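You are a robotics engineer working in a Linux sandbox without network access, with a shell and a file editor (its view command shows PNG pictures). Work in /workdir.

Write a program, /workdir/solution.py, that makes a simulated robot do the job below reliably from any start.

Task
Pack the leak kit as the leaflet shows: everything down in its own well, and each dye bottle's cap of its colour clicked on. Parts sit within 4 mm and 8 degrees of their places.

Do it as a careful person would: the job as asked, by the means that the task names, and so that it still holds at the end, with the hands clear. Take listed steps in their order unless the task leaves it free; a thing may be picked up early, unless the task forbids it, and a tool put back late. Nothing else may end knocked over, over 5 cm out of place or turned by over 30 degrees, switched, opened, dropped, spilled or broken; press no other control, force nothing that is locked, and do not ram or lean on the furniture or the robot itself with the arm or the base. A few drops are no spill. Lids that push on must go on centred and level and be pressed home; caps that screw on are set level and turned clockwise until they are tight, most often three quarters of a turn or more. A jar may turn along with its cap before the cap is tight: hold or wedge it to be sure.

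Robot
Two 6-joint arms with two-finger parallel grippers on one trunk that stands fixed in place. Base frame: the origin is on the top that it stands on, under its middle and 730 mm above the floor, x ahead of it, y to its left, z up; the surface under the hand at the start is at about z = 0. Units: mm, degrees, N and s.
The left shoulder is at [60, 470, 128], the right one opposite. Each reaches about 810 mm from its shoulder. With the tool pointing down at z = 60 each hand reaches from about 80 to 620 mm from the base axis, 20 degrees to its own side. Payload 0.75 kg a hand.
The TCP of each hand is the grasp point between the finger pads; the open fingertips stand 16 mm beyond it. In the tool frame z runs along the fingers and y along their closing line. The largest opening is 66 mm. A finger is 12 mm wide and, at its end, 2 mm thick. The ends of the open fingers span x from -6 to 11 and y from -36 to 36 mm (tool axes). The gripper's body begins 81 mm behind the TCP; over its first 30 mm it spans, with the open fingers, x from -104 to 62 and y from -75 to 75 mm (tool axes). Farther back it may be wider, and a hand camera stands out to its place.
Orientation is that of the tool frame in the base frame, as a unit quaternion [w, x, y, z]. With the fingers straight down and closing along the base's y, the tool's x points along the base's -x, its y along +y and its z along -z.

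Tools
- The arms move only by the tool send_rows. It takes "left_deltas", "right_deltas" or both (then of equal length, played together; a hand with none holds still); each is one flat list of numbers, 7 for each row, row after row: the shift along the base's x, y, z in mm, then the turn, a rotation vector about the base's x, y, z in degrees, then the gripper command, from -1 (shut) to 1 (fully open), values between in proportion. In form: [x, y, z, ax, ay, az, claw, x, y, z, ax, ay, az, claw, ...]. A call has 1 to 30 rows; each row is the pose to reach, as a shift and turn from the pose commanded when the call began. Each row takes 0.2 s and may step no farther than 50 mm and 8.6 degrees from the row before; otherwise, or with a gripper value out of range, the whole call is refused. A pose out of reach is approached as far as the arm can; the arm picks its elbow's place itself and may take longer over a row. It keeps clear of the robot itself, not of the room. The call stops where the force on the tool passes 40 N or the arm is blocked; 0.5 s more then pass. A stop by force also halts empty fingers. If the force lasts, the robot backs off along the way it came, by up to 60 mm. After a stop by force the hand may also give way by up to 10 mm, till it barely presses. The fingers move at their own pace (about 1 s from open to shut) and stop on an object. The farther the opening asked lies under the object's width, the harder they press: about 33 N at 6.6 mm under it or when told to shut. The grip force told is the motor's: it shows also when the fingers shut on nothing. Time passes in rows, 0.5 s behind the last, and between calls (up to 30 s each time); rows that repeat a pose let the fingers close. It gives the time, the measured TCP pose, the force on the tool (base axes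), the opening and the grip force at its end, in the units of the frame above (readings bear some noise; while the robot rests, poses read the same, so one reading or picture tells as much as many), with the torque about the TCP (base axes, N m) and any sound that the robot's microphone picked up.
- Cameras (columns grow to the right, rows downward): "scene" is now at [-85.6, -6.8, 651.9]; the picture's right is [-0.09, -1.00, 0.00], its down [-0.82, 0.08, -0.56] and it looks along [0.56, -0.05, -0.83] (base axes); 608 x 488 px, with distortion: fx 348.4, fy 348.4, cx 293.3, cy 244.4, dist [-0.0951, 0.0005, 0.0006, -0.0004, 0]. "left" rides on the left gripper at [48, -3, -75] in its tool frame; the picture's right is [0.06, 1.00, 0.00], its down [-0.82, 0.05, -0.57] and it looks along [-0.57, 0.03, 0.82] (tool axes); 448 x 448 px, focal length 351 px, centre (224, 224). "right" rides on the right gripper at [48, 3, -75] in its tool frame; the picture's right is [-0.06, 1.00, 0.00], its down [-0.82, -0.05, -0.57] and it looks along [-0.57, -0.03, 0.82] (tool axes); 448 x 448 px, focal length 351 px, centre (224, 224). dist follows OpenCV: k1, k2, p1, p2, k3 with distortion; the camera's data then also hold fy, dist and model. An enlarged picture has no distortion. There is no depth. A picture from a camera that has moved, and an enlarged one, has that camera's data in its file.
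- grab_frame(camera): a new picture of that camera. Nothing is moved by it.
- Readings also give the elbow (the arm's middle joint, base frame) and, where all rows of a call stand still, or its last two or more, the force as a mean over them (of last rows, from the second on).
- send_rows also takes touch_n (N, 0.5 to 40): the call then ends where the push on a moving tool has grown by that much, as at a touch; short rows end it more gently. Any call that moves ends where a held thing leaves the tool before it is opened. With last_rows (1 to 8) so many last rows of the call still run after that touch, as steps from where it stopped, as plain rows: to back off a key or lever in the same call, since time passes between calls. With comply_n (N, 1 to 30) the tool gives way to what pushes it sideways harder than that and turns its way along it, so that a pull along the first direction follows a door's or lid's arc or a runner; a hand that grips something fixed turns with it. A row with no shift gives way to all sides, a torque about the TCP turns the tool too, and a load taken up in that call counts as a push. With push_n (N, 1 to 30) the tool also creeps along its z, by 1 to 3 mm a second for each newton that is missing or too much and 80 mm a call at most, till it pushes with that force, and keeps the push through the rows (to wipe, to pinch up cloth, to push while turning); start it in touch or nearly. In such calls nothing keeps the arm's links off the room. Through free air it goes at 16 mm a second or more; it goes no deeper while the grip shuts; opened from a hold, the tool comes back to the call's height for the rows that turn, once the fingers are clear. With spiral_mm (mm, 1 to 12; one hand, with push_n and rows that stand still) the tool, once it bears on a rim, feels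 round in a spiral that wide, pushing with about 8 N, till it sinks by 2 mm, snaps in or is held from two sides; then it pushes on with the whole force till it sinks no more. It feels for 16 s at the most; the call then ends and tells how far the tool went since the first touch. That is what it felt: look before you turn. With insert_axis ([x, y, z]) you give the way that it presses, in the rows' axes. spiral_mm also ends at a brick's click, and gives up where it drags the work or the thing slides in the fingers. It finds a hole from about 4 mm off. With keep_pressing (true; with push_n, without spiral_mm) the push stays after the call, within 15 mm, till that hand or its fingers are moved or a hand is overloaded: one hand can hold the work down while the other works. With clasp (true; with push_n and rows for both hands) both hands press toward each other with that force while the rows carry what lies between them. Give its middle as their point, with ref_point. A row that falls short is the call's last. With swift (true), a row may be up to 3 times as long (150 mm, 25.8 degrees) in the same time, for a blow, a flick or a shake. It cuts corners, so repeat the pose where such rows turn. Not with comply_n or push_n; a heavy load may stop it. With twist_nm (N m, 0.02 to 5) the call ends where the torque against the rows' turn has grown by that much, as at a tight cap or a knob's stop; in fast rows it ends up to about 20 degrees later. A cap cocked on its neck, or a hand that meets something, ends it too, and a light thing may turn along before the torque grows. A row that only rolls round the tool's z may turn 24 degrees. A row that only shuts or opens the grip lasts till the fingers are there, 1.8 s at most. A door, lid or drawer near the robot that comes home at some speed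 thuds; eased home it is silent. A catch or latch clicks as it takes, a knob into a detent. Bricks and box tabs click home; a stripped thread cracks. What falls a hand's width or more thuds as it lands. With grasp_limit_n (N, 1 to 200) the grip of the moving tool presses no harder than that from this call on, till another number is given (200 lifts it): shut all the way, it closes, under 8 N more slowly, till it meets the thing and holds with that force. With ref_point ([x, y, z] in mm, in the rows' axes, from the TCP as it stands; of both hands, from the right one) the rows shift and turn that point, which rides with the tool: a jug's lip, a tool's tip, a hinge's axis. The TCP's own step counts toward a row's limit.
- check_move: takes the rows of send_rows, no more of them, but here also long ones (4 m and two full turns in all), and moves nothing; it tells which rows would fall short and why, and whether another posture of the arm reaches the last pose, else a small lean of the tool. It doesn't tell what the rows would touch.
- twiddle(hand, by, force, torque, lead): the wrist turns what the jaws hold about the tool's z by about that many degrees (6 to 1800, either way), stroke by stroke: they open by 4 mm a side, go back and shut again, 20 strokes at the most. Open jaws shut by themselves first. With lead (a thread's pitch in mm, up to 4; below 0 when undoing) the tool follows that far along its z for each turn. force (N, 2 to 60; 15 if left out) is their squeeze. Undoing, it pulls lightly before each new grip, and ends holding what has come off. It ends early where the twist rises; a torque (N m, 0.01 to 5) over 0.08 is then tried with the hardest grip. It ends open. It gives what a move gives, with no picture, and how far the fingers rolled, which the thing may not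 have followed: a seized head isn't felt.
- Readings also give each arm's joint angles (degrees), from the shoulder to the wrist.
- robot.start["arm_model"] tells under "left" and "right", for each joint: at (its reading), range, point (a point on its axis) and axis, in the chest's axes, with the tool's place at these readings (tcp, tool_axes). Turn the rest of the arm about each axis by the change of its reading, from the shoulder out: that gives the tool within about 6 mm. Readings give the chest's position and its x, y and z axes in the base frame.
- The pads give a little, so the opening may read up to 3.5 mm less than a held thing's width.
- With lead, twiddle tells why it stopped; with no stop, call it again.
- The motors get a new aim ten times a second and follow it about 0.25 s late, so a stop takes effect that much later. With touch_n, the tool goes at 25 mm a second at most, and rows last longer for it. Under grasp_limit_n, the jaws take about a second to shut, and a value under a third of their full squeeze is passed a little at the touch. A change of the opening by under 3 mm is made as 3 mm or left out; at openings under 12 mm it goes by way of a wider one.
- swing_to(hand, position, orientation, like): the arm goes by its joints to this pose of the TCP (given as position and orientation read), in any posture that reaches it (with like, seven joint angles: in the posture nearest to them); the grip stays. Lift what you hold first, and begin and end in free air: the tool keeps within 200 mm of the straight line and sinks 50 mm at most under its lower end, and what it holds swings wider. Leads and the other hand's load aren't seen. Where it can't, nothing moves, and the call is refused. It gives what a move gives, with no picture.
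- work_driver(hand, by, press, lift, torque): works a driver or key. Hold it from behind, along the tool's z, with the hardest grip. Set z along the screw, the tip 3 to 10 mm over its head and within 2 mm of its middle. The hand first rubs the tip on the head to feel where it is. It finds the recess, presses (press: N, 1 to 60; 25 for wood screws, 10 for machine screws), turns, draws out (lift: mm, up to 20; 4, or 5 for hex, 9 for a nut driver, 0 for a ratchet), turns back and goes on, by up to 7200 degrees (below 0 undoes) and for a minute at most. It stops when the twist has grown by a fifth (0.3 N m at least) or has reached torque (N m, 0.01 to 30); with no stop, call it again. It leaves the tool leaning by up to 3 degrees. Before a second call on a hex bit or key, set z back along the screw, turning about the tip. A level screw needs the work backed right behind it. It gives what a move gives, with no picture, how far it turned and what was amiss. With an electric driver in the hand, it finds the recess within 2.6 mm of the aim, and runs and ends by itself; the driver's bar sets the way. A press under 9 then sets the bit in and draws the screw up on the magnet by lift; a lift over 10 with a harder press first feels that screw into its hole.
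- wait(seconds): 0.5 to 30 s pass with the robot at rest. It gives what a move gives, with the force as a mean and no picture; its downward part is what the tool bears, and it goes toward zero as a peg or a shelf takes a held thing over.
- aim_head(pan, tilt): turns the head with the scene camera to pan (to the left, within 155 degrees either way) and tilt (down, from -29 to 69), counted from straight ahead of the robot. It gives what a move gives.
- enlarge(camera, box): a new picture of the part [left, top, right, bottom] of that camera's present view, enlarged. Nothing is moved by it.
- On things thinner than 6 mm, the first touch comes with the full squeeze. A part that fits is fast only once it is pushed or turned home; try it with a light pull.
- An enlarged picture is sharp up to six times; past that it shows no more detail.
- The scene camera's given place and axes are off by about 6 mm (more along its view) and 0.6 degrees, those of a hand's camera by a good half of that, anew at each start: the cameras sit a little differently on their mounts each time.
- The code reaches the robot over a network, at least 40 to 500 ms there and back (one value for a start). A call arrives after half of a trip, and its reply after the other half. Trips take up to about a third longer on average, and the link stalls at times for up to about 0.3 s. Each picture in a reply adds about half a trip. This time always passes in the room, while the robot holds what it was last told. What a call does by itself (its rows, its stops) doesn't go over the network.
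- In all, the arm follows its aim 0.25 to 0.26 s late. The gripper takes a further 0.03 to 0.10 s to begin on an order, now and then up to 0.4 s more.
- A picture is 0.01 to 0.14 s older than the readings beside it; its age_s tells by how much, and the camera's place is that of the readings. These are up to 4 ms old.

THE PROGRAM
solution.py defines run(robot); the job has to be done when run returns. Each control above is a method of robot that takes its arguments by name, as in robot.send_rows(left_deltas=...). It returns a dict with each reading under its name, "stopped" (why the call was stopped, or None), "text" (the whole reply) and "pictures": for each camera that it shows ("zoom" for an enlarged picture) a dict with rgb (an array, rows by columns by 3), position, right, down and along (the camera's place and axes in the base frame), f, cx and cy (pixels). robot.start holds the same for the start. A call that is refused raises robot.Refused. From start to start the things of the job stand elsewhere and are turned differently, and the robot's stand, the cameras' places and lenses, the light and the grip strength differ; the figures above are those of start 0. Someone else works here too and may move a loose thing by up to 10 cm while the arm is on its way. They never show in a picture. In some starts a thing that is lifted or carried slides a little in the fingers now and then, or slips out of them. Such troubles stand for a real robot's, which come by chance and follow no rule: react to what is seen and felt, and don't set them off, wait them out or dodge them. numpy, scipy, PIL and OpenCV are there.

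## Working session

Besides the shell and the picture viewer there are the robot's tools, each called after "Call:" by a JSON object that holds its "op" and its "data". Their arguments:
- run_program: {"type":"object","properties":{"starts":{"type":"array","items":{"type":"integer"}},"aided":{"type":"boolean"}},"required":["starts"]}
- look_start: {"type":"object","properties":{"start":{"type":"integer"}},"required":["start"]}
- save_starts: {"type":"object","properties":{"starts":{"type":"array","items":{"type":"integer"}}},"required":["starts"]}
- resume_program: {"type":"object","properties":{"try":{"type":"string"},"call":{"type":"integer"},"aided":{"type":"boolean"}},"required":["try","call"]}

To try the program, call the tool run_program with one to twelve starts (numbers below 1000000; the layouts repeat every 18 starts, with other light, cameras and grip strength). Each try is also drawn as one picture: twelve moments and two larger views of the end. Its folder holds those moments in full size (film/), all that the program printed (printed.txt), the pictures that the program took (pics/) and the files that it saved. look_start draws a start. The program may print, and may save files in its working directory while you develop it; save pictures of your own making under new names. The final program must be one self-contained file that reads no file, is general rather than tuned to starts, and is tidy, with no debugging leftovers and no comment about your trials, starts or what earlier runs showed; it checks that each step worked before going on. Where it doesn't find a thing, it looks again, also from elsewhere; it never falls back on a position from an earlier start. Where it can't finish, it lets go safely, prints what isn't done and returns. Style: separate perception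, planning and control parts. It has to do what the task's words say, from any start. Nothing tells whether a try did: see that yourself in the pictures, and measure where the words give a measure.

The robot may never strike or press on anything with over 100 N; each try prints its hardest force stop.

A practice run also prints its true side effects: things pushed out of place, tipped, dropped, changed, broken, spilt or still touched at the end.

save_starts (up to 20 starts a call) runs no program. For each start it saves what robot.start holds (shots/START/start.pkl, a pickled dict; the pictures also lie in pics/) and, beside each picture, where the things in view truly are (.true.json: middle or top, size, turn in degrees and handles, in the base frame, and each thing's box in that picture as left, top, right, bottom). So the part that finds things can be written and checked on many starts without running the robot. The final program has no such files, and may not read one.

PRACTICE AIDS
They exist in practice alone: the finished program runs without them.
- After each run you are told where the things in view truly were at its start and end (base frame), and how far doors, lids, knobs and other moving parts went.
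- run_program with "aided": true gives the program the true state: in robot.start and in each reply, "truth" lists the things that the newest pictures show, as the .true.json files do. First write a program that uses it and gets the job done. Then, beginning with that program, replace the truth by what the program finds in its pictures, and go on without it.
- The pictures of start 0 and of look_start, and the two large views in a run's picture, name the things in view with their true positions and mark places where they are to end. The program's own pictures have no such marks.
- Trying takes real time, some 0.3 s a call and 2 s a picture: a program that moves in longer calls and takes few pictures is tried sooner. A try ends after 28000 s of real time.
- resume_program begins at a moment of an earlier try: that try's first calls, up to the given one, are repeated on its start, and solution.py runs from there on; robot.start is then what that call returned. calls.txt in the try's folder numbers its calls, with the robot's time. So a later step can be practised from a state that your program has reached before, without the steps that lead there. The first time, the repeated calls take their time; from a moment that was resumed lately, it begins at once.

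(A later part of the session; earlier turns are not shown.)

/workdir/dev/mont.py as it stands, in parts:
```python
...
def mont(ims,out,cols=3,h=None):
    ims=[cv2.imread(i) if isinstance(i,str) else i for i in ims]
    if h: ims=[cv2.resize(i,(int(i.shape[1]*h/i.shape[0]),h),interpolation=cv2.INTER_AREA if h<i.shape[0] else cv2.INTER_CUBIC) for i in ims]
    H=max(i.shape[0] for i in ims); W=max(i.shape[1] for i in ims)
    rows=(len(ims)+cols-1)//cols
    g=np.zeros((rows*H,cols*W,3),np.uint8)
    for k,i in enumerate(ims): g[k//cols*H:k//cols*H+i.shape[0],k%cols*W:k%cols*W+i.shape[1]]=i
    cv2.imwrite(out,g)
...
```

```bash
cd /workdir; cat src/a_geom.py src/b_solids.py
```

```text
import cv2
import numpy as np
from scipy.spatial.transform import Rotation

# ======================================================================================
# Geometry: poses are 4 x 4 matrices, lengths mm, angles degrees
# ======================================================================================

X, Y, Z = np.eye(3)


def rot(vector):
    return Rotation.from_rotvec(np.radians(np.asarray(vector, float))).as_matrix()


def rotvec(matrix):
    return np.degrees(Rotation.from_matrix(matrix[..., :3, :3]).as_rotvec())


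def pose(position=(0, 0, 0), turn=np.eye(3)):
    position, turn = np.asarray(position, float), np.asarray(turn, float)
    out = np.zeros(np.broadcast_shapes(position.shape[:-1], turn.shape[:-2]) + (4, 4))
    out[..., :3, :3], out[..., :3, 3], out[..., 3, 3] = turn, position, 1
    return out


def inverse(T):
    back = np.swapaxes(T[..., :3, :3], -1, -2)
    return pose(-(back @ T[..., :3, 3:])[..., 0], back)


def apply(T, points):
    return np.asarray(points, float) @ np.swapaxes(T[..., :3, :3], -1, -2) + T[..., None, :3, 3]


def shifted(T, shift):
    return pose(T[..., :3, 3] + shift, T[..., :3, :3])


def turned(T, turn, about):
    """T turned about a point that is given in the same frame as T."""
    return pose(about + turn @ (T[:3, 3] - about), turn @ T[:3, :3])


def unit(v):
    return v / (np.linalg.norm(v, axis=-1, keepdims=True) + 1e-12)


def wrap(angle, period=360):
    return (angle + period / 2) % period - period / 2


def angle_between(a, b):
    return np.degrees(np.arccos(np.clip(unit(a) @ unit(b), -1, 1)))


def swing(a, b):
    """The least rotation that takes direction a to direction b."""
    return rot(unit(np.cross(a, b)) * angle_between(a, b))


def heading(v):
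    return np.degrees(np.arctan2(v[1], v[0]))


# ======================================================================================
# Shapes: convex solids that can be hit by rays and that know their edges
# ======================================================================================

PAINTS = {
    'yellow': (235, 185, 45), 'floor': (215, 165, 35), 'rubber': (48, 45, 42), 'steel': (175, 170, 160),
    'brass': (190, 135, 45), 'white': (240, 232, 215), 'grey': (150, 147, 145), 'purple': (120, 65, 150),
    'red': (215, 50, 40), 'green': (75, 175, 45), 'blue': (55, 105, 200), 'orange': (225, 105, 45),
    'foam': (92, 86, 82), 'wall': (52, 48, 42), 'mat': (145, 145, 122), 'table': (230, 180, 115),
    'wood': (215, 170, 115), 'finger': (42, 38, 32), 'red ring': (225, 95, 80), 'green ring': (120, 215, 80),
    'blue ring': (95, 145, 220), 'unknown': (128, 128, 128)}
PAINT = {name: k for k, name in enumerate(PAINTS)}


def outline(corners, spacing):
    """Points along a closed polygon, with the direction of its sides."""
    points, ways = [], []
    for a, b in zip(corners, np.roll(corners, -1, 0)):
        n = max(2, int(np.linalg.norm(b - a) / spacing))
        points.append(a + (b - a) * (np.arange(n)[:, None] + .5) / n)
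        ways.append(np.tile(unit(b - a), (n, 1)))
    return np.vstack(points), np.vstack(ways)


def circle(radius, z, spacing, centre=(0, 0)):
    a = np.linspace(0, 2 * np.pi, max(16, int(2 * np.pi * radius / spacing)), endpoint=False)
    points = np.c_[centre[0] + radius * np.cos(a), centre[1] + radius * np.sin(a), np.full(len(a), z)]
    return points, np.c_[-np.sin(a), np.cos(a), 0 * a]


def joined(curves):
    return tuple(np.vstack(column) for column in zip(*curves))


class Convex:
    """A convex solid: the space behind all of its planes."""

    def set_planes(self, normals, offsets, place, paint):
        self.place, self.paint = place, PAINT[paint]
        self.normals = (normals @ place[:3, :3].T).astype(np.float32)
        self.offsets = (offsets + self.normals @ place[:3, 3]).astype(np.float32)

    def placed(self, curve):
        return apply(self.place, curve[0]), curve[1] @ self.place[:3, :3].T

    def hit(self, origin, rays):
        """How far each ray goes till it enters the solid (inf if it misses), and the paint met there."""
        rate = self.normals @ rays.T.astype(np.float32)
        rate[np.abs(rate) < 1e-9] = 1e-9
        t = (self.offsets - self.normals @ origin.astype(np.float32))[:, None] / rate
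        enter, leave = np.where(rate < 0, t, -np.inf).max(0), np.where(rate > 0, t, np.inf).min(0)
        return np.where((enter < leave) & (enter > 0), enter, np.inf), self.paint

    def edges(self, eye):
        return self.creases


class Prism(Convex):
    """A solid between two convex polygons with corresponding corners."""

    def __init__(self, lower, upper, paint, place=np.eye(4), spacing=2.5):
        lower, upper = np.array(lower, float), np.array(upper, float)
        sides = [np.array([lower[k - 1], lower[k], upper[k], upper[k - 1]]) for k in range(len(lower))]
        faces, middle = [lower, upper] + sides, np.vstack([lower, upper]).mean(0)
        normals = np.array([unit(np.cross(f - f.mean(0), np.roll(f, -1, 0) - f.mean(0)).sum(0)) for f in faces])
        centres = np.array([f.mean(0) for f in faces])
        normals *= np.sign(((centres - middle) * normals).sum(1))[:, None]
        self.set_planes(normals, (normals * centres).sum(1), place, paint)
        uprights = [[part[:len(part) // 2] for part in outline(np.array(ends), spacing)] for ends in zip(lower, upper)]
        self.creases = self.placed(joined([outline(lower, spacing), outline(upper, spacing)] + uprights))


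def block(xs, ys, zs, paint, place=np.eye(4), spacing=2.5):
    ring = [(xs[0], ys[0]), (xs[1], ys[0]), (xs[1], ys[1]), (xs[0], ys[1])]
    return Prism([(*c, zs[0]) for c in ring], [(*c, zs[1]) for c in ring], paint, place, spacing)


class Cone(Convex):
    """A cylinder or cut-off cone round the z axis of its place."""

    def __init__(self, r0, z0, r1, z1, paint, place=np.eye(4), spacing=2.):
        self.r0, self.z0, self.z1, self.slope = r0, z0, z1, (r1 - r0) / (z1 - z0)
        a = np.linspace(0, 2 * np.pi, 24, endpoint=False)
        normals = np.vstack([np.c_[np.cos(a), np.sin(a), np.full(24, -self.slope)], -Z, Z])
        self.set_planes(normals, np.r_[np.full(24, r0 - self.slope * z0), -z0, z1], place, paint)
        self.creases = self.placed(joined([circle(r0, z0, spacing), circle(r1, z1, spacing)]))
        n = max(1, int((z1 - z0) / spacing))
        self.levels = z0 + (z1 - z0) * (np.arange(n) + .5) / n

    def edges(self, eye):
        """The two rims, and the two lines where the side turns away from the eye."""
        eye = (eye - self.place[:3, 3]) @ self.place[:3, :3]
        cosine = (self.r0 + self.slope * (eye[2] - self.z0)) / (np.hypot(*eye[:2]) + 1e-9)
        if abs(cosine) >= 1:
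            return self.creases
        curves, r = [self.creases], self.r0 + self.slope * (self.levels - self.z0)
        for a in np.arctan2(eye[1], eye[0]) + np.array([-1, 1]) * np.arccos(cosine):
            way = unit(np.array([self.slope * np.cos(a), self.slope * np.sin(a), 1]))
            curves.append(self.placed((np.c_[r * np.cos(a), r * np.sin(a), self.levels], np.tile(way, (len(r), 1)))))
        return joined(curves)


def lathe(profile, place=np.eye(4), spacing=2.):
    """A turned shape from (radius, height, paint) corners; the paint is that of the stretch below a corner."""
    return [Cone(a[0], a[1], b[0], b[1], b[2], place, spacing) for a, b in zip(profile, profile[1:]) if b[1] > a[1]]


class Well:
    """A round (size: radius) or square-cornered (size: half sides) cut in the foam."""

    def __init__(self, x, y, size, depth, ring=None):
        self.centre, self.size, self.depth, self.ring = np.array([x, y], float), np.array(size, float), depth, ring

    def holds(self, xy):
        if self.size.ndim:
            return (np.abs(xy - self.centre) < self.size).all(-1)
        return np.linalg.norm(xy - self.centre, axis=-1) < self.size

    def rim(self, z, spacing=3.):
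        if not self.size.ndim:
            return circle(self.size, z, spacing, self.centre)
        corners = self.centre + self.size * np.array([(-1, -1), (1, -1), (1, 1), (-1, 1)])
        return outline(np.c_[corners, np.full(4, z)], spacing)


class Foam:
    """The foam of the case, its top at z = 0, with its wells and the coloured rings round some of them."""

    def __init__(self, half, wells, ring):
        self.half, self.wells, self.ring = np.array(half), wells, ring
        curves = [well.rim(z) for well in wells for z in (0, -well.depth)]
        curves += [circle(r, 0, 3., well.centre) for well in wells if well.ring for r in ring]
        self.creases = joined(curves + [Well(0, 0, half, 0).rim(0, 6.)])

    def edges(self, eye):
        return self.creases

    def hit(self, origin, rays):
        fall = np.minimum(rays[:, 2], -1e-9)

        def meet(z):
            t = (z - origin[2]) / fall
            return t, origin[:2] + t[:, None] * rays[:, :2]

        t, top = meet(0)
        met = (np.abs(top) < self.half).all(1) & (t > 0)
        level, paint = t.copy(), np.full(len(rays), PAINT['foam'])
        for depth in {well.depth for well in self.wells}:
            group = [well for well in self.wells if well.depth == depth]
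            deep, low = meet(-depth)
            opening = np.any([well.holds(top) for well in group], 0)
            paint[opening] = PAINT['wall']
            share = np.zeros(len(rays))
            inside = opening.copy()
            for s in np.linspace(0, 1, 7)[1:]:
                inside[inside] = np.any([well.holds((top + s * (low - top))[inside]) for well in group], 0)
                share[inside] = s
            paint[inside] = PAINT['floor']
            t[opening] += (share * (deep - level))[opening]
        for well in self.wells:
            if well.ring:
                r = np.linalg.norm(top - well.centre, axis=1)
                paint[(r > self.ring[0]) & (r < self.ring[1])] = PAINT[well.ring + ' ring']
        return np.where(met, t, np.inf), paint


class Shape:
    """Solids that move as one."""

    def __init__(self, solids):
        self.solids = solids
        points = np.vstack([solid.creases[0] for solid in solids])
        self.low, self.high = points.min(0), points.max(0)
        self.middle = (self.low + self.high) / 2
        self.reach = np.linalg.norm(points - self.middle, axis=1).max() + 1

    def edges(self, eye):
        return joined([solid.edges(eye) for solid in self.solids])


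def cast(bodies, origin, rays):
    """For each ray the distance to the first of the (shape, pose) bodies that it meets, the paint, and which body."""
    depth = np.full(len(rays), np.inf)
    paint, which = np.full(len(rays), PAINT['unknown']), np.full(len(rays), -1)
    for k, (shape, T) in enumerate(bodies):
        start, ways = (origin - T[:3, 3]) @ T[:3, :3], rays @ T[:3, :3]
        to_middle = shape.middle - start
        near = np.flatnonzero(to_middle @ to_middle - (ways @ to_middle) ** 2 < shape.reach ** 2)
        for solid in shape.solids if len(near) else ():
            t, met = solid.hit(start, ways[near])
            first = t < depth[near]
            index = near[first]
            depth[index], paint[index], which[index] = t[first], met[first] if np.ndim(met) else met, k
    return depth, paint, which
```

```bash
cd /workdir; cat src/d_vision.py src/e_kin.py
```

```text
# ======================================================================================
# Perception: pictures, and fitting shapes to their edges
# ======================================================================================

def tones(rgb):
    """Colours as (red against green, yellow against blue, brightness), all blind to the light's strength."""
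    log = np.log(np.asarray(rgb, np.float32) + 20)
    return log @ np.array([[.9, .45, .2], [-.9, .45, .2], [0, -.9, .2]], np.float32)


PAINT_TONES = tones(list(PAINTS.values()))


class View:
    """A picture without distortion, and the pose of its camera (x right, y down, z along the view)."""

    def __init__(self, picture, place=None):
        self.rgb, self.f = picture['rgb'], picture['f']
        self.centre = np.array([picture['cx'], picture['cy']]) - .5
        self.size = np.array(self.rgb.shape[1::-1])
        if place is None:
            axes = np.array([picture[k] for k in ('right', 'down', 'along')]).T
            place = pose(picture['position'], Rotation.from_matrix(axes).as_matrix())
        self.place = place
        self.smooth = cv2.GaussianBlur(self.rgb.astype(np.float32), (0, 0), .7)
        self.tones = tones(self.smooth)

    @property
    def eye(self):
        return self.place[:3, 3]

    def project(self, points):
        local = (np.asarray(points, float) - self.eye) @ self.place[:3, :3]
        return local[..., :2] / np.maximum(local[..., 2:], 1e-3) * self.f + self.centre

    def rays(self, pixels):
        flat = (np.asarray(pixels, float) - self.centre) / self.f
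        return unit(np.concatenate([flat, np.ones_like(flat[..., :1])], -1)) @ self.place[:3, :3].T

    def on_level(self, pixels, z):
        rays = self.rays(pixels)
        return self.eye + rays * (z - self.eye[2]) / rays[..., 2:]

    def shows(self, pixels, margin=3):
        return ((pixels > margin) & (pixels < self.size - 1 - margin)).all(-1)


def sample(image, pixels):
    pixels = pixels.astype(np.float32)
    return cv2.remap(image, pixels[..., 0], pixels[..., 1], cv2.INTER_LINEAR, borderMode=cv2.BORDER_REPLICATE)


class Contour:
    """The edges of a shape that should show in a view, each with the change of tone expected across it."""

    def __init__(self, view, shape, T, around, most=700):
        self.view = view
        points, ways = shape.edges((view.eye - T[:3, 3]) @ T[:3, :3])
        keep = np.flatnonzero(view.shows(view.project(apply(T, points))))
        keep = keep[::len(keep) // (2 * most) + 1]
        self.points, self.ways = points[keep], ways[keep]
        pixels, normals, scale = self.project(T)
        step = normals * np.maximum(.45 * scale, 1.1)[:, None]
        depth, paint, which = (a.reshape(2, -1) for a in cast(
            [(shape, T)] + around, view.eye, view.rays(np.vstack([pixels - step, pixels + step]))))
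        beyond = depth - np.linalg.norm(apply(T, self.points) - view.eye, axis=1)
        slack = 1.5 + 6 * np.maximum(.45, 1.1 / scale)
        seen = ((np.abs(beyond) < slack) & (which == 0)).any(0) & ((beyond > -slack) | (which == 0)).all(0)
        change = PAINT_TONES[paint[1]] - PAINT_TONES[paint[0]]
        seen &= (beyond > -2 * slack).all(0) & (np.linalg.norm(change, axis=1) > .12)
        self.points, self.ways, self.change, self.paints = self.points[seen], self.ways[seen], change[seen], paint.T[seen]

    def project(self, T):
        """Where the edge points fall, the edges' normals there, and pixels per mm."""
        world = apply(T, self.points)
        pixels = self.view.project(world)
        along = unit(self.view.project(world + .1 * self.ways @ T[:3, :3].T) - pixels)
        return pixels, along[:, ::-1] * (1, -1), self.view.f / np.linalg.norm(world - self.view.eye, axis=1)

    def strength(self, pixels, normals, offsets):
        """How well the picture's change of tone matches the expected one, at these offsets across each edge."""
        line = pixels[:, None] + normals[:, None] * offsets[:, None]
        along, across = 1.2 * normals[:, None, ::-1] * (1, -1), 1.2 * normals[:, None]
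        change = sum(sample(self.view.tones, line + k * along + across) - sample(self.view.tones, line + k * along - across)
                     for k in (-1, 1)) / 2
        expected = np.linalg.norm(self.change, axis=1)[:, None]
        match = np.maximum((change * self.change[:, None]).sum(-1) / expected, 0)
        return match ** 3 / ((change ** 2).sum(-1) + 1e-6) / (.15 + .3 * expected)

    def search(self, T, reach):
        """The picture's edge next to each expected one: where it lies, and how far it can be trusted."""
        pixels, normals, scale = self.project(T)
        span = float(np.clip(reach * np.median(scale), 2.5, 70))
        offsets = np.linspace(-span, span, 2 * int(min(span, 30) + 1) + 1)
        strength = self.strength(pixels, normals, offsets)
        peak = (strength[:, 1:-1] >= strength[:, :-2]) & (strength[:, 1:-1] >= strength[:, 2:])
        liking = np.sqrt(strength[:, 1:-1]) * peak * np.exp(-(offsets[1:-1] / span) ** 2 * .7)
        best, rows = liking.argmax(1) + 1, np.arange(len(pixels))
        found = pixels + normals * offsets[best][:, None]
        close = np.linspace(-2.5, 2.5, 11)
        for _ in range(2):
            colours = sample(self.view.smooth, found[:, None] + normals[:, None] * close[:, None])
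            rise = np.maximum((np.diff(colours, axis=1) * (colours[:, -2] - colours[:, 1])[:, None]).sum(-1), 0) ** 2
            found = found + normals * (rise @ (close[1:] - .25) / (rise.sum(1) + 1e-6))[:, None]
        return found, np.clip((strength[rows, best] - .08) / .3, 0, 1) * peak.any(1) * self.view.shows(found)

    def equations(self, T, pivot, found):
        """Distances (mm) to the found edges, and their change with a shift (mm) and a turn (degrees) about pivot."""
        pixels, normals, scale = self.project(T)
        world = apply(T, self.points)
        local = (world - self.view.eye) @ self.view.place[:3, :3]
        slope = np.c_[normals, -(normals * local[:, :2]).sum(1) / local[:, 2]] * self.view.f / local[:, 2:]
        slope = slope @ self.view.place[:3, :3].T / scale[:, None]
        return ((found - pixels) * normals).sum(1) / scale, np.c_[slope, np.radians(np.cross(world - pivot, slope))], scale


class Fit:
    """A shape's pose, fitted to the edges in some views.

    spread is the doubt about the guess: three shifts (mm) and three turns (degrees) in the axes of the views' frame.
    quality is the share of the expected edges that the pictures bear out.
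    """

    def __init__(self, views, shape, guess, around, spread, reach=4., pivot=None, most=700):
        local_pivot = shape.middle if pivot is None else np.asarray(pivot, float)
        self.pose, self.quality, self.count, self.contours = guess, 0., 0, []
        prior = np.diag(np.asarray(spread, float) ** -2.) if np.ndim(spread) == 1 else np.linalg.inv(spread)
        self.information, start = prior, apply(guess, [local_pivot])[0]
        reaches = [r for r in (16, 11, 7, 4.5, 3, 2, 1.3) if r < reach * 1.2] + [.8, .6]
        for k, r in enumerate(reaches):
            if k % 2 == 0:
                self.contours = [c for c in (Contour(v, shape, self.pose, around, most) for v in views) if len(c.points)]
            if sum(len(c.points) for c in self.contours) < 12:
                return
            matches = [c.search(self.pose, r) for c in self.contours]
            trust = np.concatenate([m[1] for m in matches])
            for _ in range(3):
                centre = apply(self.pose, [local_pivot])[0]
                error, slope, scale = (np.concatenate(a) for a in zip(
                    *[c.equations(self.pose, centre, m[0]) for c, m in zip(self.contours, matches)]))
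                width = np.maximum(.3 * r, .6 / scale)
                weight = trust / (1 + (error / width) ** 2) ** 2 / (3 * width) ** 2
                self.information = prior + (slope.T * weight) @ slope
                strayed = np.r_[centre - start, rotvec(self.pose @ inverse(guess))]
                step = np.linalg.solve(self.information, (slope.T * weight) @ error - prior @ strayed)
                self.pose = shifted(turned(self.pose, rot(step[3:]), centre), step[:3])
        self.good = (trust > .25) & (np.abs(error) < np.maximum(.45, 1.2 / scale))
        self.count, self.quality = int(self.good.sum()), float(self.good.mean())


# ======================================================================================
# Kinematics, and their calibration against what the hand's camera sees
# ======================================================================================

def about(axis, degrees):
    """Rotation matrices round one of the three axes, for an array of angles."""
    a = np.radians(degrees)
    i, j = (axis + 1) % 3, (axis + 2) % 3
    out = np.zeros(np.shape(a) + (3, 3))
    out[..., axis, axis] = 1
    out[..., i, i] = out[..., j, j] = np.cos(a)
    out[..., j, i], out[..., i, j] = np.sin(a), -np.sin(a)
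    return out


def twist(six):
    return pose(six[:3], rot(six[3:]))


def difference(A, B):
    """The shift and the turn (rotation vector) from pose B to pose A."""
    return np.concatenate([A[..., :3, 3] - B[..., :3, 3], rotvec(A @ inverse(B))], -1)


class Kinematics:
    """One arm: as its readings tell it (nominal), and as it truly stands (tool, camera).

    The true arm differs by an offset in each joint, and by the seats of the shoulder and of the camera.
    """

    LOW, HIGH = np.array([-100, -70, 21, -105, 14, -171]), np.array([100, 66, 150, 105, 121, 171])
    DOUBT = np.r_[np.full(6, 2.), 8, 8, 8, .6, .6, .6, 3.5, 3.5, 3.5, .4, .4, .4]
    FLANGE = np.array([[0, 0, 1], [0, 1, 0], [-1, 0, 0.]])

    def __init__(self, model, chest, mount):
        points = np.array(model['point']) + chest
        self.shoulder, self.side, self.mount = points[1], np.sign(points[1, 1]), mount
        upper = points[3] - points[1]
        self.upper, self.fore = np.linalg.norm(upper), np.linalg.norm(points[5] - points[3])
        self.hand = np.linalg.norm(np.array(model['tcp']) + chest - points[5])
        self.crook = angle_between(upper, Z) * np.sign(upper[:2] @ (points[5] - points[3])[:2]) - model['at'][1]
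        self.errors, self.sightings = np.zeros(18), []

    def nominal(self, q):
        """The tool's pose, the elbow and the wrist."""
        q = np.asarray(q, float)
        waist = about(2, -self.side * q[..., 0])
        elbow = self.shoulder + (waist @ about(1, q[..., 1] + self.crook))[..., 2] * self.upper
        fore = waist @ about(1, q[..., 1] + q[..., 2] - 90)
        wrist = elbow + fore[..., 0] * self.fore
        turn = (fore @ about(0, -self.side * q[..., 3]) @ about(1, q[..., 4]) @ about(0, -self.side * q[..., 5])
                @ self.FLANGE)
        return pose(wrist + turn[..., 2] * self.hand, turn), elbow, wrist

    def stand(self, errors):
        return pose(self.shoulder) @ twist(errors[6:12]) @ pose(-self.shoulder)

    def tool(self, q, errors=None):
        errors = self.errors if errors is None else errors
        return self.stand(errors) @ self.nominal(q + errors[:6])[0]

    def lens(self, errors=None):
        """The camera's pose in the tool frame."""
        return self.mount @ twist((self.errors if errors is None else errors)[12:])

    def solve(self, T):
        """The joint readings that put the tool at the poses T, and whether the arm can take them."""
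        T = inverse(self.stand(self.errors)) @ T
        wrist = T[..., :3, 3] - T[..., :3, 2] * self.hand - self.shoulder
        far, out = np.linalg.norm(wrist, axis=-1), np.hypot(wrist[..., 0], wrist[..., 1])
        cosine = (self.upper ** 2 + far ** 2 - self.fore ** 2) / (2 * self.upper * far)
        lean = np.arctan2(out, wrist[..., 2]) - np.arccos(np.clip(cosine, -1, 1))
        pitch = np.degrees(np.arctan2(self.upper * np.cos(lean) - wrist[..., 2], out - self.upper * np.sin(lean)))
        bearing, lift = np.degrees(np.arctan2(wrist[..., 1], wrist[..., 0])), np.degrees(lean) - self.crook
        m = np.swapaxes(about(2, bearing) @ about(1, pitch), -1, -2) @ T[..., :3, :3] @ self.FLANGE.T
        rolls = -self.side * np.degrees([np.arctan2(m[..., 1, 0], -m[..., 2, 0]), np.arctan2(m[..., 0, 1], m[..., 0, 2])])
        q = np.stack([-self.side * bearing, lift, pitch + 90 - lift, rolls[0],
                      np.degrees(np.arccos(np.clip(m[..., 0, 0], -1, 1))), rolls[1]], -1) - self.errors[:6]
        return q, (cosine < 1) & (q > self.LOW).all(-1) & (q < self.HIGH).all(-1)

    def jacobian(self, q):
        """Shift and turn of the tool for a degree of each joint."""
        return difference(self.nominal(q + .01 * np.eye(6))[0], self.nominal(q)[0]).T / .01

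    def learn(self, q, seen, about_point, covariance):
        """Refits the errors, given one more true camera pose with the covariance of its shift and turn about a point."""
        floor = np.diag([.3, .3, .3, .08, .08, .08]) ** 2
        lever = pose(apply(inverse(seen), [about_point])[0])
        self.sightings.append((q, seen @ lever, lever, np.linalg.cholesky(np.linalg.inv(covariance + floor)).T))
        joints, targets, levers, weights = (np.array(a) for a in zip(*self.sightings))

        def misfit(errors):
            return (weights @ difference(self.tool(joints, errors) @ self.lens(errors) @ levers, targets)[..., None])[..., 0]

        trust = np.ones(len(joints))
        for _ in range(4):
            now = misfit(self.errors)
            slope = np.stack([(misfit(self.errors + .01 * e) - now) / .01 for e in np.eye(18)], -1)
            normal = np.einsum('n,nki,nkj->ij', trust, slope, slope) + np.diag(self.DOUBT ** -2)
            pull = np.einsum('n,nki,nk->i', trust, slope, now) + self.errors / self.DOUBT ** 2
            self.errors = self.errors - np.linalg.solve(normal, pull)
            trust = 1 / (1 + (misfit(self.errors) ** 2).sum(1) / 40)
```

```bash
cd /workdir; cat src/g_arm.py dev/p3.py dev/fake.py dev/ba.py dev/casefit.py dev/mont.py
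```

```text
# ======================================================================================
# Control: moving one arm and its fingers
# ======================================================================================

class Blocked(Exception):
    """A move was stopped before its end."""


class Arm:
    """Moves one arm by joint paths, aiming ahead of each joint by its sag and its friction."""

    FULL_OPENING = 66.

    def __init__(self, robot, name):
        self.robot, self.name, self.reading = robot, name, robot.start
        mount = inverse(self.read_pose()) @ View(robot.start['pictures'][name]).place
        self.kin = Kinematics(robot.start['arm_model'][name], np.array(robot.start['chest position']), mount)
        self.opening, self.aim = self.FULL_OPENING, None
        self.way, self.trim = np.zeros(6), np.zeros(6)

    def value(self, key):
        return self.reading[f'{self.name}_{key}']

    def read_pose(self):
        w, x, y, z = self.value('orientation')
        return pose(self.value('position'), Rotation.from_quat([x, y, z, w]).as_matrix())

    def joints(self):
        """The joint readings, sharpened by the finer reading of the tool's pose."""
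        q = np.delete(np.array(self.value('joint angles')), 2)
        weight = 1 / np.array([.1, .1, .1, .06, .06, .06])
        slope = self.kin.jacobian(q) * weight[:, None]
        miss = difference(self.read_pose(), self.kin.nominal(q)[0]) * weight
        return q + np.linalg.solve(slope.T @ slope + np.eye(6) / .05 ** 2, slope.T @ miss)

    def tool(self):
        return self.kin.tool(self.joints())

    def width(self):
        return self.value('gripper_width')

    def lag(self, q, way):
        """By how much the joints stay off their aim at q, when they last moved this way (-1 to 1 each)."""
        T, elbow, wrist = self.kin.nominal(q)
        out = [np.linalg.norm(p[:2] - self.kin.shoulder[:2]) for p in (elbow, wrist, wrist + 75 * T[:3, 2])]
        load = np.dot(out, [8.9e-3, 3.7e-3, 7.4e-3]) * np.array([0, 1, 0, 0, 0, 0])
        return .21 * load + [0, 0, .33, 0, .08, 0] - way * (.07 * load + [.16, .63, .45, .19, .27, .22])

    def anchor(self):
        """Makes the commanded pose known again, by commanding the present one outright. Needs free air."""
        q = self.joints()
        self.way, self.trim = np.zeros(6), np.zeros(6)
        self.aim = q - self.lag(q, self.way)
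        T = self.kin.nominal(self.aim)[0]
        x, y, z, w = Rotation.from_matrix(T[:3, :3]).as_quat()
        self.reading = self.robot.swing_to(hand=self.name, position=T[:3, 3].tolist(), like=np.insert(q, 2, 0).tolist(),
                                           orientation=[float(w), float(x), float(y), float(z)])

    def play(self, aims, **options):
        """Sends one row for each aim (and more where aims lie too far apart); returns the replies' text."""
        rows = [self.aim]
        for aim in aims:
            step = difference(self.kin.nominal(aim)[0], self.kin.nominal(rows[-1])[0])
            parts = int(max(np.linalg.norm(step[:3]) / 47, np.linalg.norm(step[3:]) / 8.2)) + 1
            rows += list(np.linspace(rows[-1], aim, parts + 1)[1:])
        rows, told = np.array(rows[1:]), ''
        while len(rows):
            deltas = difference(self.kin.nominal(rows[:30])[0], self.kin.nominal(self.aim)[0])
            count = int(np.argmax(np.r_[np.linalg.norm(deltas[:, 3:], axis=1), 180] > 165))
            flat = np.c_[deltas[:count], np.full(count, 2 * self.opening / self.FULL_OPENING - 1)].ravel().tolist()
            self.reading = self.robot.send_rows(**{self.name + '_deltas': flat}, **options)
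            self.aim, rows, told = rows[count - 1], rows[count:], told + self.reading['text']
            if self.reading['stopped']:
                self.aim = self.joints() - self.lag(self.joints(), self.way)
                raise Blocked(self.reading['stopped'])
        return told

    def follow(self, path, speed=200., **options):
        """Goes through the joint readings of a path, setting off and arriving gently."""
        corners = np.vstack([self.joints(), path])
        dense = np.vstack([np.linspace(a, b, int(np.abs(b - a).max()) + 2)[:-1] for a, b in zip(corners, corners[1:])]
                          + [corners[-1]])
        poses = self.kin.nominal(dense)[0]
        steps = difference(poses[1:], poses[:-1])
        spans = np.maximum(np.linalg.norm(steps[:, :3], axis=1), 5.2 * np.linalg.norm(steps[:, 3:], axis=1))
        gone = np.r_[0, np.cumsum(spans + 1e-6)]
        count = int(gone[-1] / (.2 * speed)) + 1
        pace = np.r_[.4, np.ones(count - 1), .5, .15] if count > 1 else np.array([.6, .4])
        stations = np.array([np.interp(np.cumsum(pace) / pace.sum() * gone[-1], gone, joint) for joint in dense.T]).T
        aims, before = [], corners[0]
        for q in stations:
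            self.way = np.clip(self.way + (q - before) / .08, -1, 1)
            aims.append(q - self.lag(q, self.way) + self.trim)
            before = q
        return self.play(aims, **options)

    def settle(self, goal, within=.6, height=1.5, tries=5):
        """Nudges the joints till the tool is this near (sideways, and in height) to where the goal readings put it."""
        for _ in range(tries):
            q = self.joints()
            miss = difference(self.kin.nominal(goal)[0], self.kin.nominal(q)[0])
            if np.linalg.norm(miss[:2]) < within and abs(miss[2]) < height and np.linalg.norm(miss[3:]) < 1:
                return True
            error = goal - q
            active = np.abs(error) > [.03, height / 14, .08, .12, .12, .4]
            way = np.where(active, np.sign(error), self.way)
            self.play([self.aim + active * .9 * error + .8 * (self.lag(q, self.way) - self.lag(q, way))])
            self.way = way
        return False

    def grip(self, opening, force=200.):
        """Sets the fingers, and waits till they are there or hold something."""
        rows = 1 + int(abs(opening - self.width()) / 33)
        self.opening = opening
        return self.play([self.aim] * rows, grasp_limit_n=float(force))

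    def look(self, box=None):
        """A view from the hand's camera, placed by the calibration."""
        reply = self.robot.grab_frame(camera=self.name) if box is None else self.robot.enlarge(camera=self.name, box=box)
        return View(reply['pictures'][self.name if box is None else 'zoom'], self.tool() @ self.kin.lens())
import signal,pickle,time
def _bark(*a): raise SystemExit('watchdog')
W1=dict(b52=(-65,-117,27,16),b42=(-65,-51,22,16),b34=(-65,5,18,16),b27=(-65,53,14.5,16),bell=(-65,115,24,14),
 green=(0,-125,15,20),red=(0,-75,15,20),blue=(0,-25,15,20),gauge=(0,33,27,13),stem=(0,65.4,(8.4,20),13),pack=(0,123,(22,15),15.6),
 torch=(60,-85,(13.1,53.6),10.7),lrod=(47,70,(8.1,67.3),5.7),srod=(77,70,(8.1,45.3),5.7))
def case_shape():
    wells=[Well(v[0]+3.5,*v[1:],ring=k if k in('red','green','blue') else None) for k,v in W1.items()]
    a,b,wall,rimh=98.3,155,3.9,3.9
    rims=[block((-a-wall,-a),(-b-wall,b+wall),(-30,rimh),'orange',spacing=6),block((a,a+wall),(-b-wall,b+wall),(-30,rimh),'orange',spacing=6),
          block((-a,a),(-b-wall,-b),(-30,rimh),'orange',spacing=6),block((-a,a),(b,b+wall),(-30,rimh),'orange',spacing=6)]
    return Shape([Foam((a,b),wells,(17.05,21.25))]+rims)
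FING=Shape([Prism([(-8,s*31,18),(13,s*31,18),(13,s*37,18),(-8,s*37,18)],[(-12,s*31,-60),(22,s*31,-60),(22,s*80,-60),(-12,s*80,-60)],'finger') for s in(1,-1)])
GROUND=Shape([block((300,720),(-480,350),(0,12),'mat',spacing=100),block((-300,720),(-900,900),(-10,0),'table',spacing=100)])
GP=np.array([[x,y,z] for x in(-6,11) for y in(-36,36) for z in(16,)]+[[x,y,z] for x in(-30,30) for y in(-75,75) for z in(-81,-111)]+[[x,y,z] for x in(-104,62) for y in(-22,22) for z in(-81,-130)],float)
DOWN=np.diag([-1.,1,-1])
def clear(a,q,foot=284,y0=-198,y1=222,zmin=60):
    T,el,wr=a.kin.nominal(q); T=a.kin.tool(q); sh=a.kin.shoulder; p=T[:3,3]
    G=apply(T,GP)
    out=(G[:,0]<335)|(G[:,0]>531)|(G[:,1]<-240)|(G[:,1]>100)
    if (G[:,2]<np.where(out,97,zmin)).any(): return False
    t=np.linspace(0,1,12)[:,None]
    A=np.vstack([sh+(el-sh)*t,el+(wr-el)*t,wr+(p-wr)*t*.5]); rad=np.r_[np.full(len(A),65),np.full(len(G),25)]
    P=np.vstack([A,G])-[foot,0,5]; u=np.array([-.5,0,.866])
    s=np.clip(P@u,0,300); C=s[:,None]*u; C[:,1]=np.clip(P[:,1],y0,y1)
    return (np.linalg.norm(P-C,axis=1)>rad).all()
def path_ok(a,q0,q1): return all(clear(a,q0+(q1-q0)*t) for t in np.linspace(.08,1,13))
def tilted(a,p,tilt,side,roll):
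    return pose(p,about(2,heading(p-a.kin.shoulder))@about(0,side)@about(1,-tilt)@about(2,roll)@DOWN)
def run(robot):
    signal.signal(signal.SIGALRM,_bark); signal.alarm(1000)
    log=[]
    try: go(robot,log)
    finally: pickle.dump(log,open('log.pkl','wb'))
def go(robot,log):
    np.set_printoptions(precision=2,suppress=True,linewidth=200)
    rng=np.random.default_rng(1); S=case_shape(); C=pose([433,-70,42])
    arms={h:Arm(robot,h) for h in('left','right')}
    truth=robot.start['truth']
    def home(a): return a.kin.solve(pose([330,a.kin.side*480,250],DOWN))[0]
    def goto(a,q):
        if path_ok(a,a.joints(),q): a.follow([q]); return True
        for k in range(100):
            v,ok=a.kin.solve(pose([rng.uniform(330,450),a.kin.side*rng.uniform(100,450),rng.uniform(180,280)],DOWN))
            v[5]=(a.joints()[5]+q[5])/2
            if ok and path_ok(a,a.joints(),v) and path_ok(a,v,q): a.follow([v,q]); return True
        print('no path'); return False
    def shot(a,box,tag,**k):
        r=robot.grab_frame(camera=a.name) if box is None else robot.enlarge(camera=a.name,box=[float(b) for b in box])
        pic=r['pictures'][a.name if box is None else 'zoom']
        log.append(dict(tag=tag,h=a.name,pic=pic,q=a.joints(),width=a.width(),tool=a.tool(),cam=a.tool()@a.kin.lens(),**k)); return View(pic,log[-1]['cam'])
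    for a in arms.values():
        a.anchor(); a.follow([home(a)])
    for a in arms.values():
        n=0
        for _ in range(5000):
            if n>=9: break
            p=C[:3,3]+[rng.uniform(-90,90),rng.uniform(-130,130),rng.uniform(60,130)]
            q,ok=a.kin.solve(tilted(a,p,rng.uniform(-5,45),rng.uniform(-25,25),rng.uniform(-150,150)))
            if not ok: continue
            cam=a.kin.tool(q)@a.kin.lens(); c,d=cam[:3,3],cam[:3,2]
            hit=c+d*(42-c[2])/d[2]-C[:3,3]
            if d[2]>-.5 or abs(hit[0])>80 or abs(hit[1])>140 or not clear(a,q) or not goto(a,q): continue
            e0=difference(a.kin.nominal(a.joints())[0],a.kin.nominal(q)[0]); t=a.reading['time_s']
            ok=a.settle(q); e1=difference(a.kin.nominal(a.joints())[0],a.kin.nominal(q)[0])
            v=shot(a,None,'cal'); n+=1
            f=Fit([v],S,C,[(FING,a.tool()),(GROUND,np.eye(4))],[20,20,20,4,4,4],reach=16)
            f=Fit([v],S,f.pose,[(FING,a.tool()),(GROUND,np.eye(4))],[20,20,20,4,4,4],reach=3)
            print(a.name,'e0',e0,ok,'%.1f'%(a.reading['time_s']-t),e1[:3],'q %.2f'%f.quality,difference(f.pose,C))
            if f.quality>.7: a.kin.learn(a.joints(),C@inverse(f.pose)@v.place,apply(C,[S.middle])[0],np.linalg.inv(f.information))
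        print(a.kin.errors); log.append(dict(tag='errors',h=a.name,errors=a.kin.errors,lens=a.kin.lens()))
        for t in truth:
            c=np.array(t['centre'])
            if (c[1]>0)!=(a.kin.side>0): continue
            for el in (25,48,75):
                for _ in range(3000):
                    az=rng.uniform(0,360); e=el+rng.uniform(-6,6); dist=rng.uniform(150,200)/np.sin(np.radians(e))**.6
                    d=about(2,az)@about(1,e)@X
                    Rc=np.array([unit(np.cross(Z,d)),np.cross(d,unit(np.cross(Z,d))),d]).T@about(2,rng.uniform(-40,40))@about(0,rng.uniform(-12,5))
                    q,ok=a.kin.solve(pose(c-d*dist,Rc)@inverse(a.kin.lens()))
                    if ok and abs(q[5]-a.joints()[5])<100+_/10 and clear(a,q): break
                else: print('no view',t['name'],el); continue
                if not goto(a,q): continue
                cam=a.tool()@a.kin.lens(); l=apply(inverse(cam),[c])[0]; u=l[:2]/l[2]*350.7+224; r=(np.linalg.norm(t['size'])/2+4)/l[2]*350.7
                shot(a,np.clip([u[0]-r,u[1]-r,u[0]+r,u[1]+r],0,448),'thing',thing=t)
        goto(a,a.kin.solve(pose([330,a.kin.side*620,110],DOWN))[0])
        for w in (66,50,35,20,0):
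            a.grip(w); print('asked',w,'got',a.width(),a.reading['time_s']); shot(a,None,'finger'); shot(a,[84,90,364,370],'fingerzoom')
        a.grip(66); goto(a,home(a))
    L,R=arms['left'],arms['right']
    for w,roll in((66,0),(66,90),(20,90),(20,0),(20,-90),(20,45)):
        goto(L,L.kin.solve(pose([380,120,150],about(2,roll)@DOWN))[0]); L.grip(w)
        if len([x for x in log if x['tag']=='hand'])==0: goto(R,R.kin.solve(pose([400,-130,210],about(2,90)@about(1,-40)@DOWN))[0])
        shot(R,None,'hand',other=L.tool(),w=L.width())
        r=robot.enlarge(camera='scene',box=[130,60,290,220]); log.append(dict(tag='handscene',pic=r['pictures']['zoom'],other=L.tool(),w=L.width()))
"""dry run: a robot that follows perfectly, to catch hangs and exceptions before a real run"""
import sys,runpy,pickle,os; sys.path.insert(0,'/workdir/dev')
from base import *
import json
class Fake:
    class Refused(Exception): pass
    def __init__(s,k):
        s.start=pickle.load(open(f'/workdir/shots/{k}/start.pkl','rb')); s.start['truth']=json.load(open(f'/workdir/shots/{k}/pics/000_scene.true.json'))['things']; s.r=dict(s.start); s.n=0
    def _set(s,h,p,R):
        q=ik(h,p,R,np.delete(np.array(s.r[h+'_joint angles']),2))
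        if q is None: print('FAKE: unreachable',h,p); return
        s.r=dict(s.r); s.r[h+'_position']=list(p); s.r[h+'_orientation']=R2q(R); s.r[h+'_joint angles']=list(np.insert(q,2,0))
    def send_rows(s,**k):
        s.n+=1
        for h in SIDE:
            if h+'_deltas' in k:
                D=np.reshape(k[h+'_deltas'],(-1,7)); p,R=np.array(s.r[h+'_position']),q2R(s.r[h+'_orientation'])
                for row in D: s._set(h,p+row[:3],rv(row[3:6])@R)
        return s.r
    def swing_to(s,hand,position,orientation,like=None): s._set(hand,np.array(position),q2R(orientation)); return s.r
    def wait(s,seconds): return s.r
    def grab_frame(s,camera): s.n+=1; return s.r
    def enlarge(s,camera,box): s.n+=1; return dict(s.r,pictures={'zoom':s.r['pictures'][camera]})
os.chdir('/workdir/tmp'); f=Fake(int(sys.argv[1])); runpy.run_path('/workdir/solution.py')['run'](f); print('calls',f.n)
from scipy.spatial import cKDTree
def refine(make,P,free,obs,rounds=4,reach=(3,2,1.3,1.3),verbose=True,sig=3.):
    """obs: list of dict(views,pose,around,spread). P: dict of params; free: names to refine"""
    P=dict(P)
    for it in range(rounds):
        S=make(P); pert=[make({**P,k:P[k]+1e-3}) for k in free]
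        H=np.eye(len(free))/sig**2; g=np.zeros(len(free)); Q=[]; E=[]
        rch=reach[min(it,len(reach)-1)]
        for o in obs:
            f=Fit(o['views'],S,o['pose'],o['around'],o['spread'],reach=max(rch,o.pop('reach',0)))
            o['fit']=f
            if f.quality<.3: Q.append(f.quality); continue
            o['pose']=f.pose; Q.append(f.quality)
            A=[];B=[];e=[];w=[]
            for c in f.contours:
                found,trust=c.search(f.pose,rch)
                err,J,sc=c.equations(f.pose,apply(f.pose,[S.middle])[0],found)
                eye=(c.view.eye-f.pose[:3,3])@f.pose[:3,:3]
                p0=S.edges(eye)[0]; idx=cKDTree(p0).query(c.points)[1]
                cols=[]
                for s2 in pert:
                    p1=s2.edges(eye)[0]
                    d=(p1[idx]-p0[idx])/1e-3 if len(p1)==len(p0) else np.zeros((len(idx),3))
                    cols.append(((d@f.pose[:3,:3].T)*J[:,:3]).sum(1))
                width=np.maximum(.3*rch,.6/sc)
                A.append(J);B.append(np.array(cols).T);e.append(err);w.append(trust/(1+(err/width)**2)**2/width**2)
            A,B,e,w=(np.concatenate(x) for x in(A,B,e,w))
            U=np.linalg.inv((A.T*w)@A+np.diag(np.asarray(o['spread'],float)**-2.)); W=(A.T*w)@B
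            H+=(B.T*w)@B-W.T@U@W; g+=(B.T*w)@e-W.T@U@((A.T*w)@e); E.append(np.median(np.abs(e)))
        st=np.linalg.solve(H,g); sd=np.sqrt(np.diag(np.linalg.inv(H)))
        for k,s in zip(free,st): P[k]+=float(np.clip(s,-3,3))
        if verbose: print('round',it,'q %.3f min %.2f'%(np.mean(Q),np.min(Q)),'med err %.3f'%np.mean(E),'max step %.2f'%np.abs(st).max(),flush=True)
    if verbose: print(' '.join('%s=%.2f%s'%(k,P[k],'?' if s>.3 else '') for k,s in zip(free,sd)))
    return P
import sys; sys.path.insert(0,'/workdir/dev')
import pickle
for f in ('a_geom','b_solids','d_vision'): exec(open(f'/workdir/src/{f}.py').read())
import base
from mont import mont
np.set_printoptions(precision=2,suppress=True,linewidth=200)
W0=dict(b52=(-64,-115.5,27,14.01),b42=(-64,-50,22,14.02),b34=(-64,5.5,18,14.03),b27=(-64,53.5,14.5,14.04),bell=(-64,115,24,13.05),
 green=(0,-123.5,15,22.06),red=(0,-74,15,22.07),blue=(0,-24.5,15,22.08),gauge=(0,33.5,26.5,13),stem=(0,65,(8,20),13),pack=(0,123,(22,15),16),
 torch=(59,-84,(13,53),11),lrod=(47,70,(8,67),6),srod=(76,70,(8,45),6.01))
def case_shape(W,half=(98,154),ring=(17,21),rimh=3,wall=4):
    wells=[Well(*v,ring=k if k in('red','green','blue') else None) for k,v in W.items()]
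    a,b=half
    rims=[block((-a-wall,-a),(-b-wall,b+wall),(-30,rimh),'orange',spacing=6),block((a,a+wall),(-b-wall,b+wall),(-30,rimh),'orange',spacing=6),
          block((-a,a),(-b-wall,-b),(-30,rimh),'orange',spacing=6),block((-a,a),(b,b+wall),(-30,rimh),'orange',spacing=6)]
    return Shape([Foam(half,wells,ring)]+rims)
def draw(fit,k=0,scale=1):
    c=fit.contours[k]; im=cv2.resize(c.view.rgb[...,::-1].copy(),None,fx=scale,fy=scale,interpolation=cv2.INTER_CUBIC)
    off=sum(len(x.points) for x in fit.contours[:k])
    for p,g in zip(c.project(fit.pose)[0],fit.good[off:]): cv2.circle(im,tuple(np.round(((p+.5)*scale-.5)*8).astype(int)),8,(0,255,0) if g else (255,0,255),-1,cv2.LINE_AA,3)
    return im
FING=Shape([Prism([(-8,s*31,18),(13,s*31,18),(13,s*37,18),(-8,s*37,18)],[(-12,s*31,-60),(22,s*31,-60),(22,s*80,-60),(-12,s*80,-60)],'finger') for s in(1,-1)])
GROUND=Shape([block((300,720),(-480,350),(0,12),'mat',spacing=100),block((-300,720),(-900,900),(-10,0),'table',spacing=100)])
def toolpose(x): 
    h=x['cam']; return pose(x['read'][h+'_position'],base.q2R(x['read'][h+'_orientation']))
if __name__=='__main__':
    import time
    D=pickle.load(open('/workdir/runs/008_start0/log.pkl','rb')); L=[x for x in D['log'] if x['tag']=='cal']
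    S=case_shape(W0); ims=[]; C=pose([433,-70,43])
    for x in L[::8]:
        v=View(x['pic']); t=time.time()
        f=Fit([v],S,C,[(FING,toolpose(x)),(GROUND,np.eye(4))],[20,20,20,4,4,4],reach=16)
        print(f.quality,f.count,f.pose[:3,3]-C[:3,3],rotvec(f.pose),time.time()-t); ims.append(draw(f))
    mont(ims[:6],'/workdir/tmp/b.png',3)
import sys,cv2,numpy as np
def mont(ims,out,cols=3,h=None):
    ims=[cv2.imread(i) if isinstance(i,str) else i for i in ims]
    if h: ims=[cv2.resize(i,(int(i.shape[1]*h/i.shape[0]),h),interpolation=cv2.INTER_AREA if h<i.shape[0] else cv2.INTER_CUBIC) for i in ims]
    H=max(i.shape[0] for i in ims); W=max(i.shape[1] for i in ims)
    rows=(len(ims)+cols-1)//cols
    g=np.zeros((rows*H,cols*W,3),np.uint8)
    for k,i in enumerate(ims): g[k//cols*H:k//cols*H+i.shape[0],k%cols*W:k%cols*W+i.shape[1]]=i
    cv2.imwrite(out,g)
if __name__=='__main__':
    mont(sys.argv[4:],sys.argv[1],int(sys.argv[2]),int(sys.argv[3]))
```

View /workdir/start0/pics/000_scene.png

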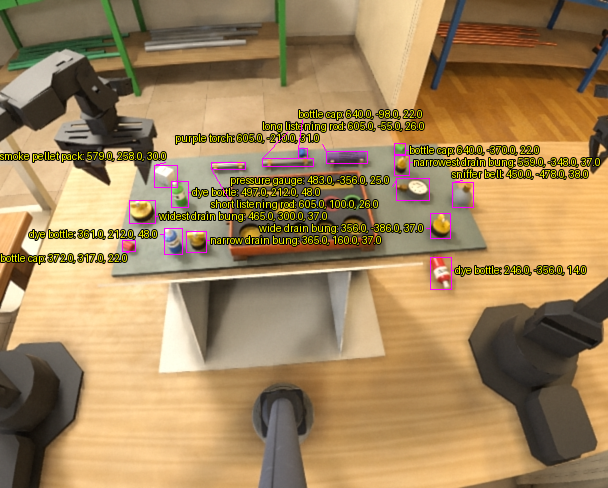

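```bash
cd /workdir; cat > tmp/l9.py <<'E'
import sys; sys.path.insert(0,'/workdir/dev')
import pickle,numpy as np,collections
from mont import mont
for s in (0,18):
    L=pickle.load(open(f'runs/009_start{s}/log.pkl','rb'))
    print(collections.Counter(x['tag'] for x in L))
    T=[x for x in L if x['tag']=='thing']
    print(collections.Counter(x['thing']['name'] for x in T))
    print(T[0]['pic']['rgb'].shape,T[0]['thing'])
    if s==0:
        mont([x['pic']['rgb'][...,::-1] for x in T[:24]],'tmp/a.png',6,256)
        mont([x['pic']['rgb'][...,::-1] for x in T[24:]],'tmp/b.png',6,256)
E
python3 tmp/l9.py; python3 -c "
import json
for t in json.load(open('shots/0/pics/000_scene.true.json'))['things']: print(t)"
```

```text
Counter({'thing': 44, 'cal': 18, 'finger': 10, 'fingerzoom': 10, 'hand': 6, 'handscene': 6, 'errors': 2})
Counter({'dye bottle': 9, 'bottle cap': 8, 'widest drain bung': 3, 'smoke pellet pack': 3, 'wide drain bung': 3, 'narrowest drain bung': 3, 'sniffer bell': 3, 'pressure gauge': 3, 'purple torch': 3, 'narrow drain bung': 2, 'short listening rod': 2, 'long listening rod': 2})
(448, 448, 3) {'name': 'widest drain bung', 'centre': [465.0, 300.0, 37.0], 'size': [52.0, 52.0, 50.0], 'yaw': 90.0, 'tilt': 0, 'foot_top_z': [12.0, 62.0]}
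Counter({'thing': 43, 'cal': 18, 'finger': 10, 'fingerzoom': 10, 'hand': 6, 'handscene': 6, 'errors': 2})
Counter({'dye bottle': 8, 'bottle cap': 8, 'widest drain bung': 3, 'smoke pellet pack': 3, 'wide drain bung': 3, 'narrowest drain bung': 3, 'sniffer bell': 3, 'pressure gauge': 3, 'purple torch': 3, 'narrow drain bung': 2, 'short listening rod': 2, 'long listening rod': 2})
(448, 448, 3) {'name': 'widest drain bung', 'centre': [465.0, 300.0, 37.0], 'size': [52.0, 52.0, 50.0], 'yaw': 90.0, 'tilt': 0, 'foot_top_z': [12.0, 62.0]}
{'name': 'widest drain bung', 'centre': [465.0, 300.0, 37.0], 'size': [52.0, 52.0, 50.0], 'yaw': 90.0, 'tilt': 0, 'foot_top_z': [12.0, 62.0], 'box': [129, 200, 155, 223]}
{'name': 'wide drain bung', 'centre': [356.0, -386.0, 37.0], 'size': [42.0, 42.0, 50.0], 'yaw': 14.0, 'tilt': 0, 'foot_top_z': [12.0, 62.0], 'box': [430, 213, 450, 238]}
{'name': 'narrow drain bung', 'centre': [365.0, 160.0, 37.0], 'size': [38.0, 34.0, 50.0], 'yaw': 90.0, 'tilt': 0, 'foot_top_z': [12.0, 62.0], 'box': [186, 231, 206, 252]}
{'name': 'narrowest drain bung', 'centre': [559.0, -348.0, 37.0], 'size': [31.0, 27.0, 50.0], 'yaw': -61.0, 'tilt': 0, 'foot_top_z': [12.0, 62.0], 'box': [394, 155, 409, 175]}
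{'name': 'dye bottle', 'centre': [497.0, 212.0, 48.0], 'size': [28.0, 28.0, 72.0], 'yaw': 125.0, 'tilt': 0, 'foot_top_z': [12.0, 84.0], 'box': [171, 181, 188, 207]}
{'name': 'dye bottle', 'centre': [246.0, -356.0, 14.0], 'size': [28.0, 28.0, 72.0], 'yaw': -87.0, 'tilt': 90, 'foot_top_z': [-3.0, 30.0], 'box': [430, 257, 451, 289]}
{'name': 'dye bottle', 'centre': [361.0, 212.0, 48.0], 'size': [28.0, 28.0, 72.0], 'yaw': 21.0, 'tilt': 0, 'foot_top_z': [12.0, 84.0], 'box': [164, 228, 182, 254]}
{'name': 'sniffer bell', 'centre': [450.0, -478.0, 38.0], 'size': [46.0, 46.0, 52.0], 'yaw': 150.0, 'tilt': 0, 'foot_top_z': [12.0, 64.0], 'box': [452, 182, 473, 207]}
{'name': 'pressure gauge', 'centre': [483.0, -356.0, 25.0], 'size': [76.0, 50.0, 25.0], 'yaw': 70.0, 'tilt': 0, 'foot_top_z': [12.0, 37.0], 'box': [396, 178, 429, 200]}
{'name': 'smoke pellet pack', 'centre': [579.0, 258.0, 30.0], 'size': [28.0, 42.0, 36.0], 'yaw': -33.0, 'tilt': 0, 'foot_top_z': [12.0, 48.0], 'box': [154, 165, 177, 187]}
{'name': 'purple torch', 'centre': [605.0, -210.0, 31.0], 'size': [104.0, 24.0, 24.0], 'yaw': 90.0, 'tilt': 3, 'foot_top_z': [18.0, 44.0], 'box': [326, 151, 367, 163]}
{'name': 'long listening rod', 'centre': [605.0, -55.0, 26.0], 'size': [132.0, 14.0, 14.0], 'yaw': 90.0, 'tilt': 4, 'foot_top_z': [18.0, 34.0], 'box': [262, 158, 313, 166]}
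{'name': 'short listening rod', 'centre': [605.0, 100.0, 26.0], 'size': [88.0, 14.0, 14.0], 'yaw': 90.0, 'tilt': 4, 'foot_top_z': [18.0, 34.0], 'box': [211, 162, 245, 169]}
{'name': 'bottle cap', 'centre': [640.0, -370.0, 22.0], 'size': [19.0, 19.0, 24.0], 'yaw': 32.0, 'tilt': 90, 'foot_top_z': [12.0, 31.0], 'box': [394, 143, 405, 154]}
{'name': 'bottle cap', 'centre': [372.0, 317.0, 22.0], 'size': [19.0, 19.0, 24.0], 'yaw': -115.0, 'tilt': 90, 'foot_top_z': [12.0, 31.0], 'box': [122, 240, 135, 251]}
{'name': 'bottle cap', 'centre': [640.0, -98.0, 22.0], 'size': [19.0, 19.0, 24.0], 'yaw': -179.0, 'tilt': 90, 'foot_top_z': [12.0, 31.0], 'box': [298, 148, 307, 158]}
```

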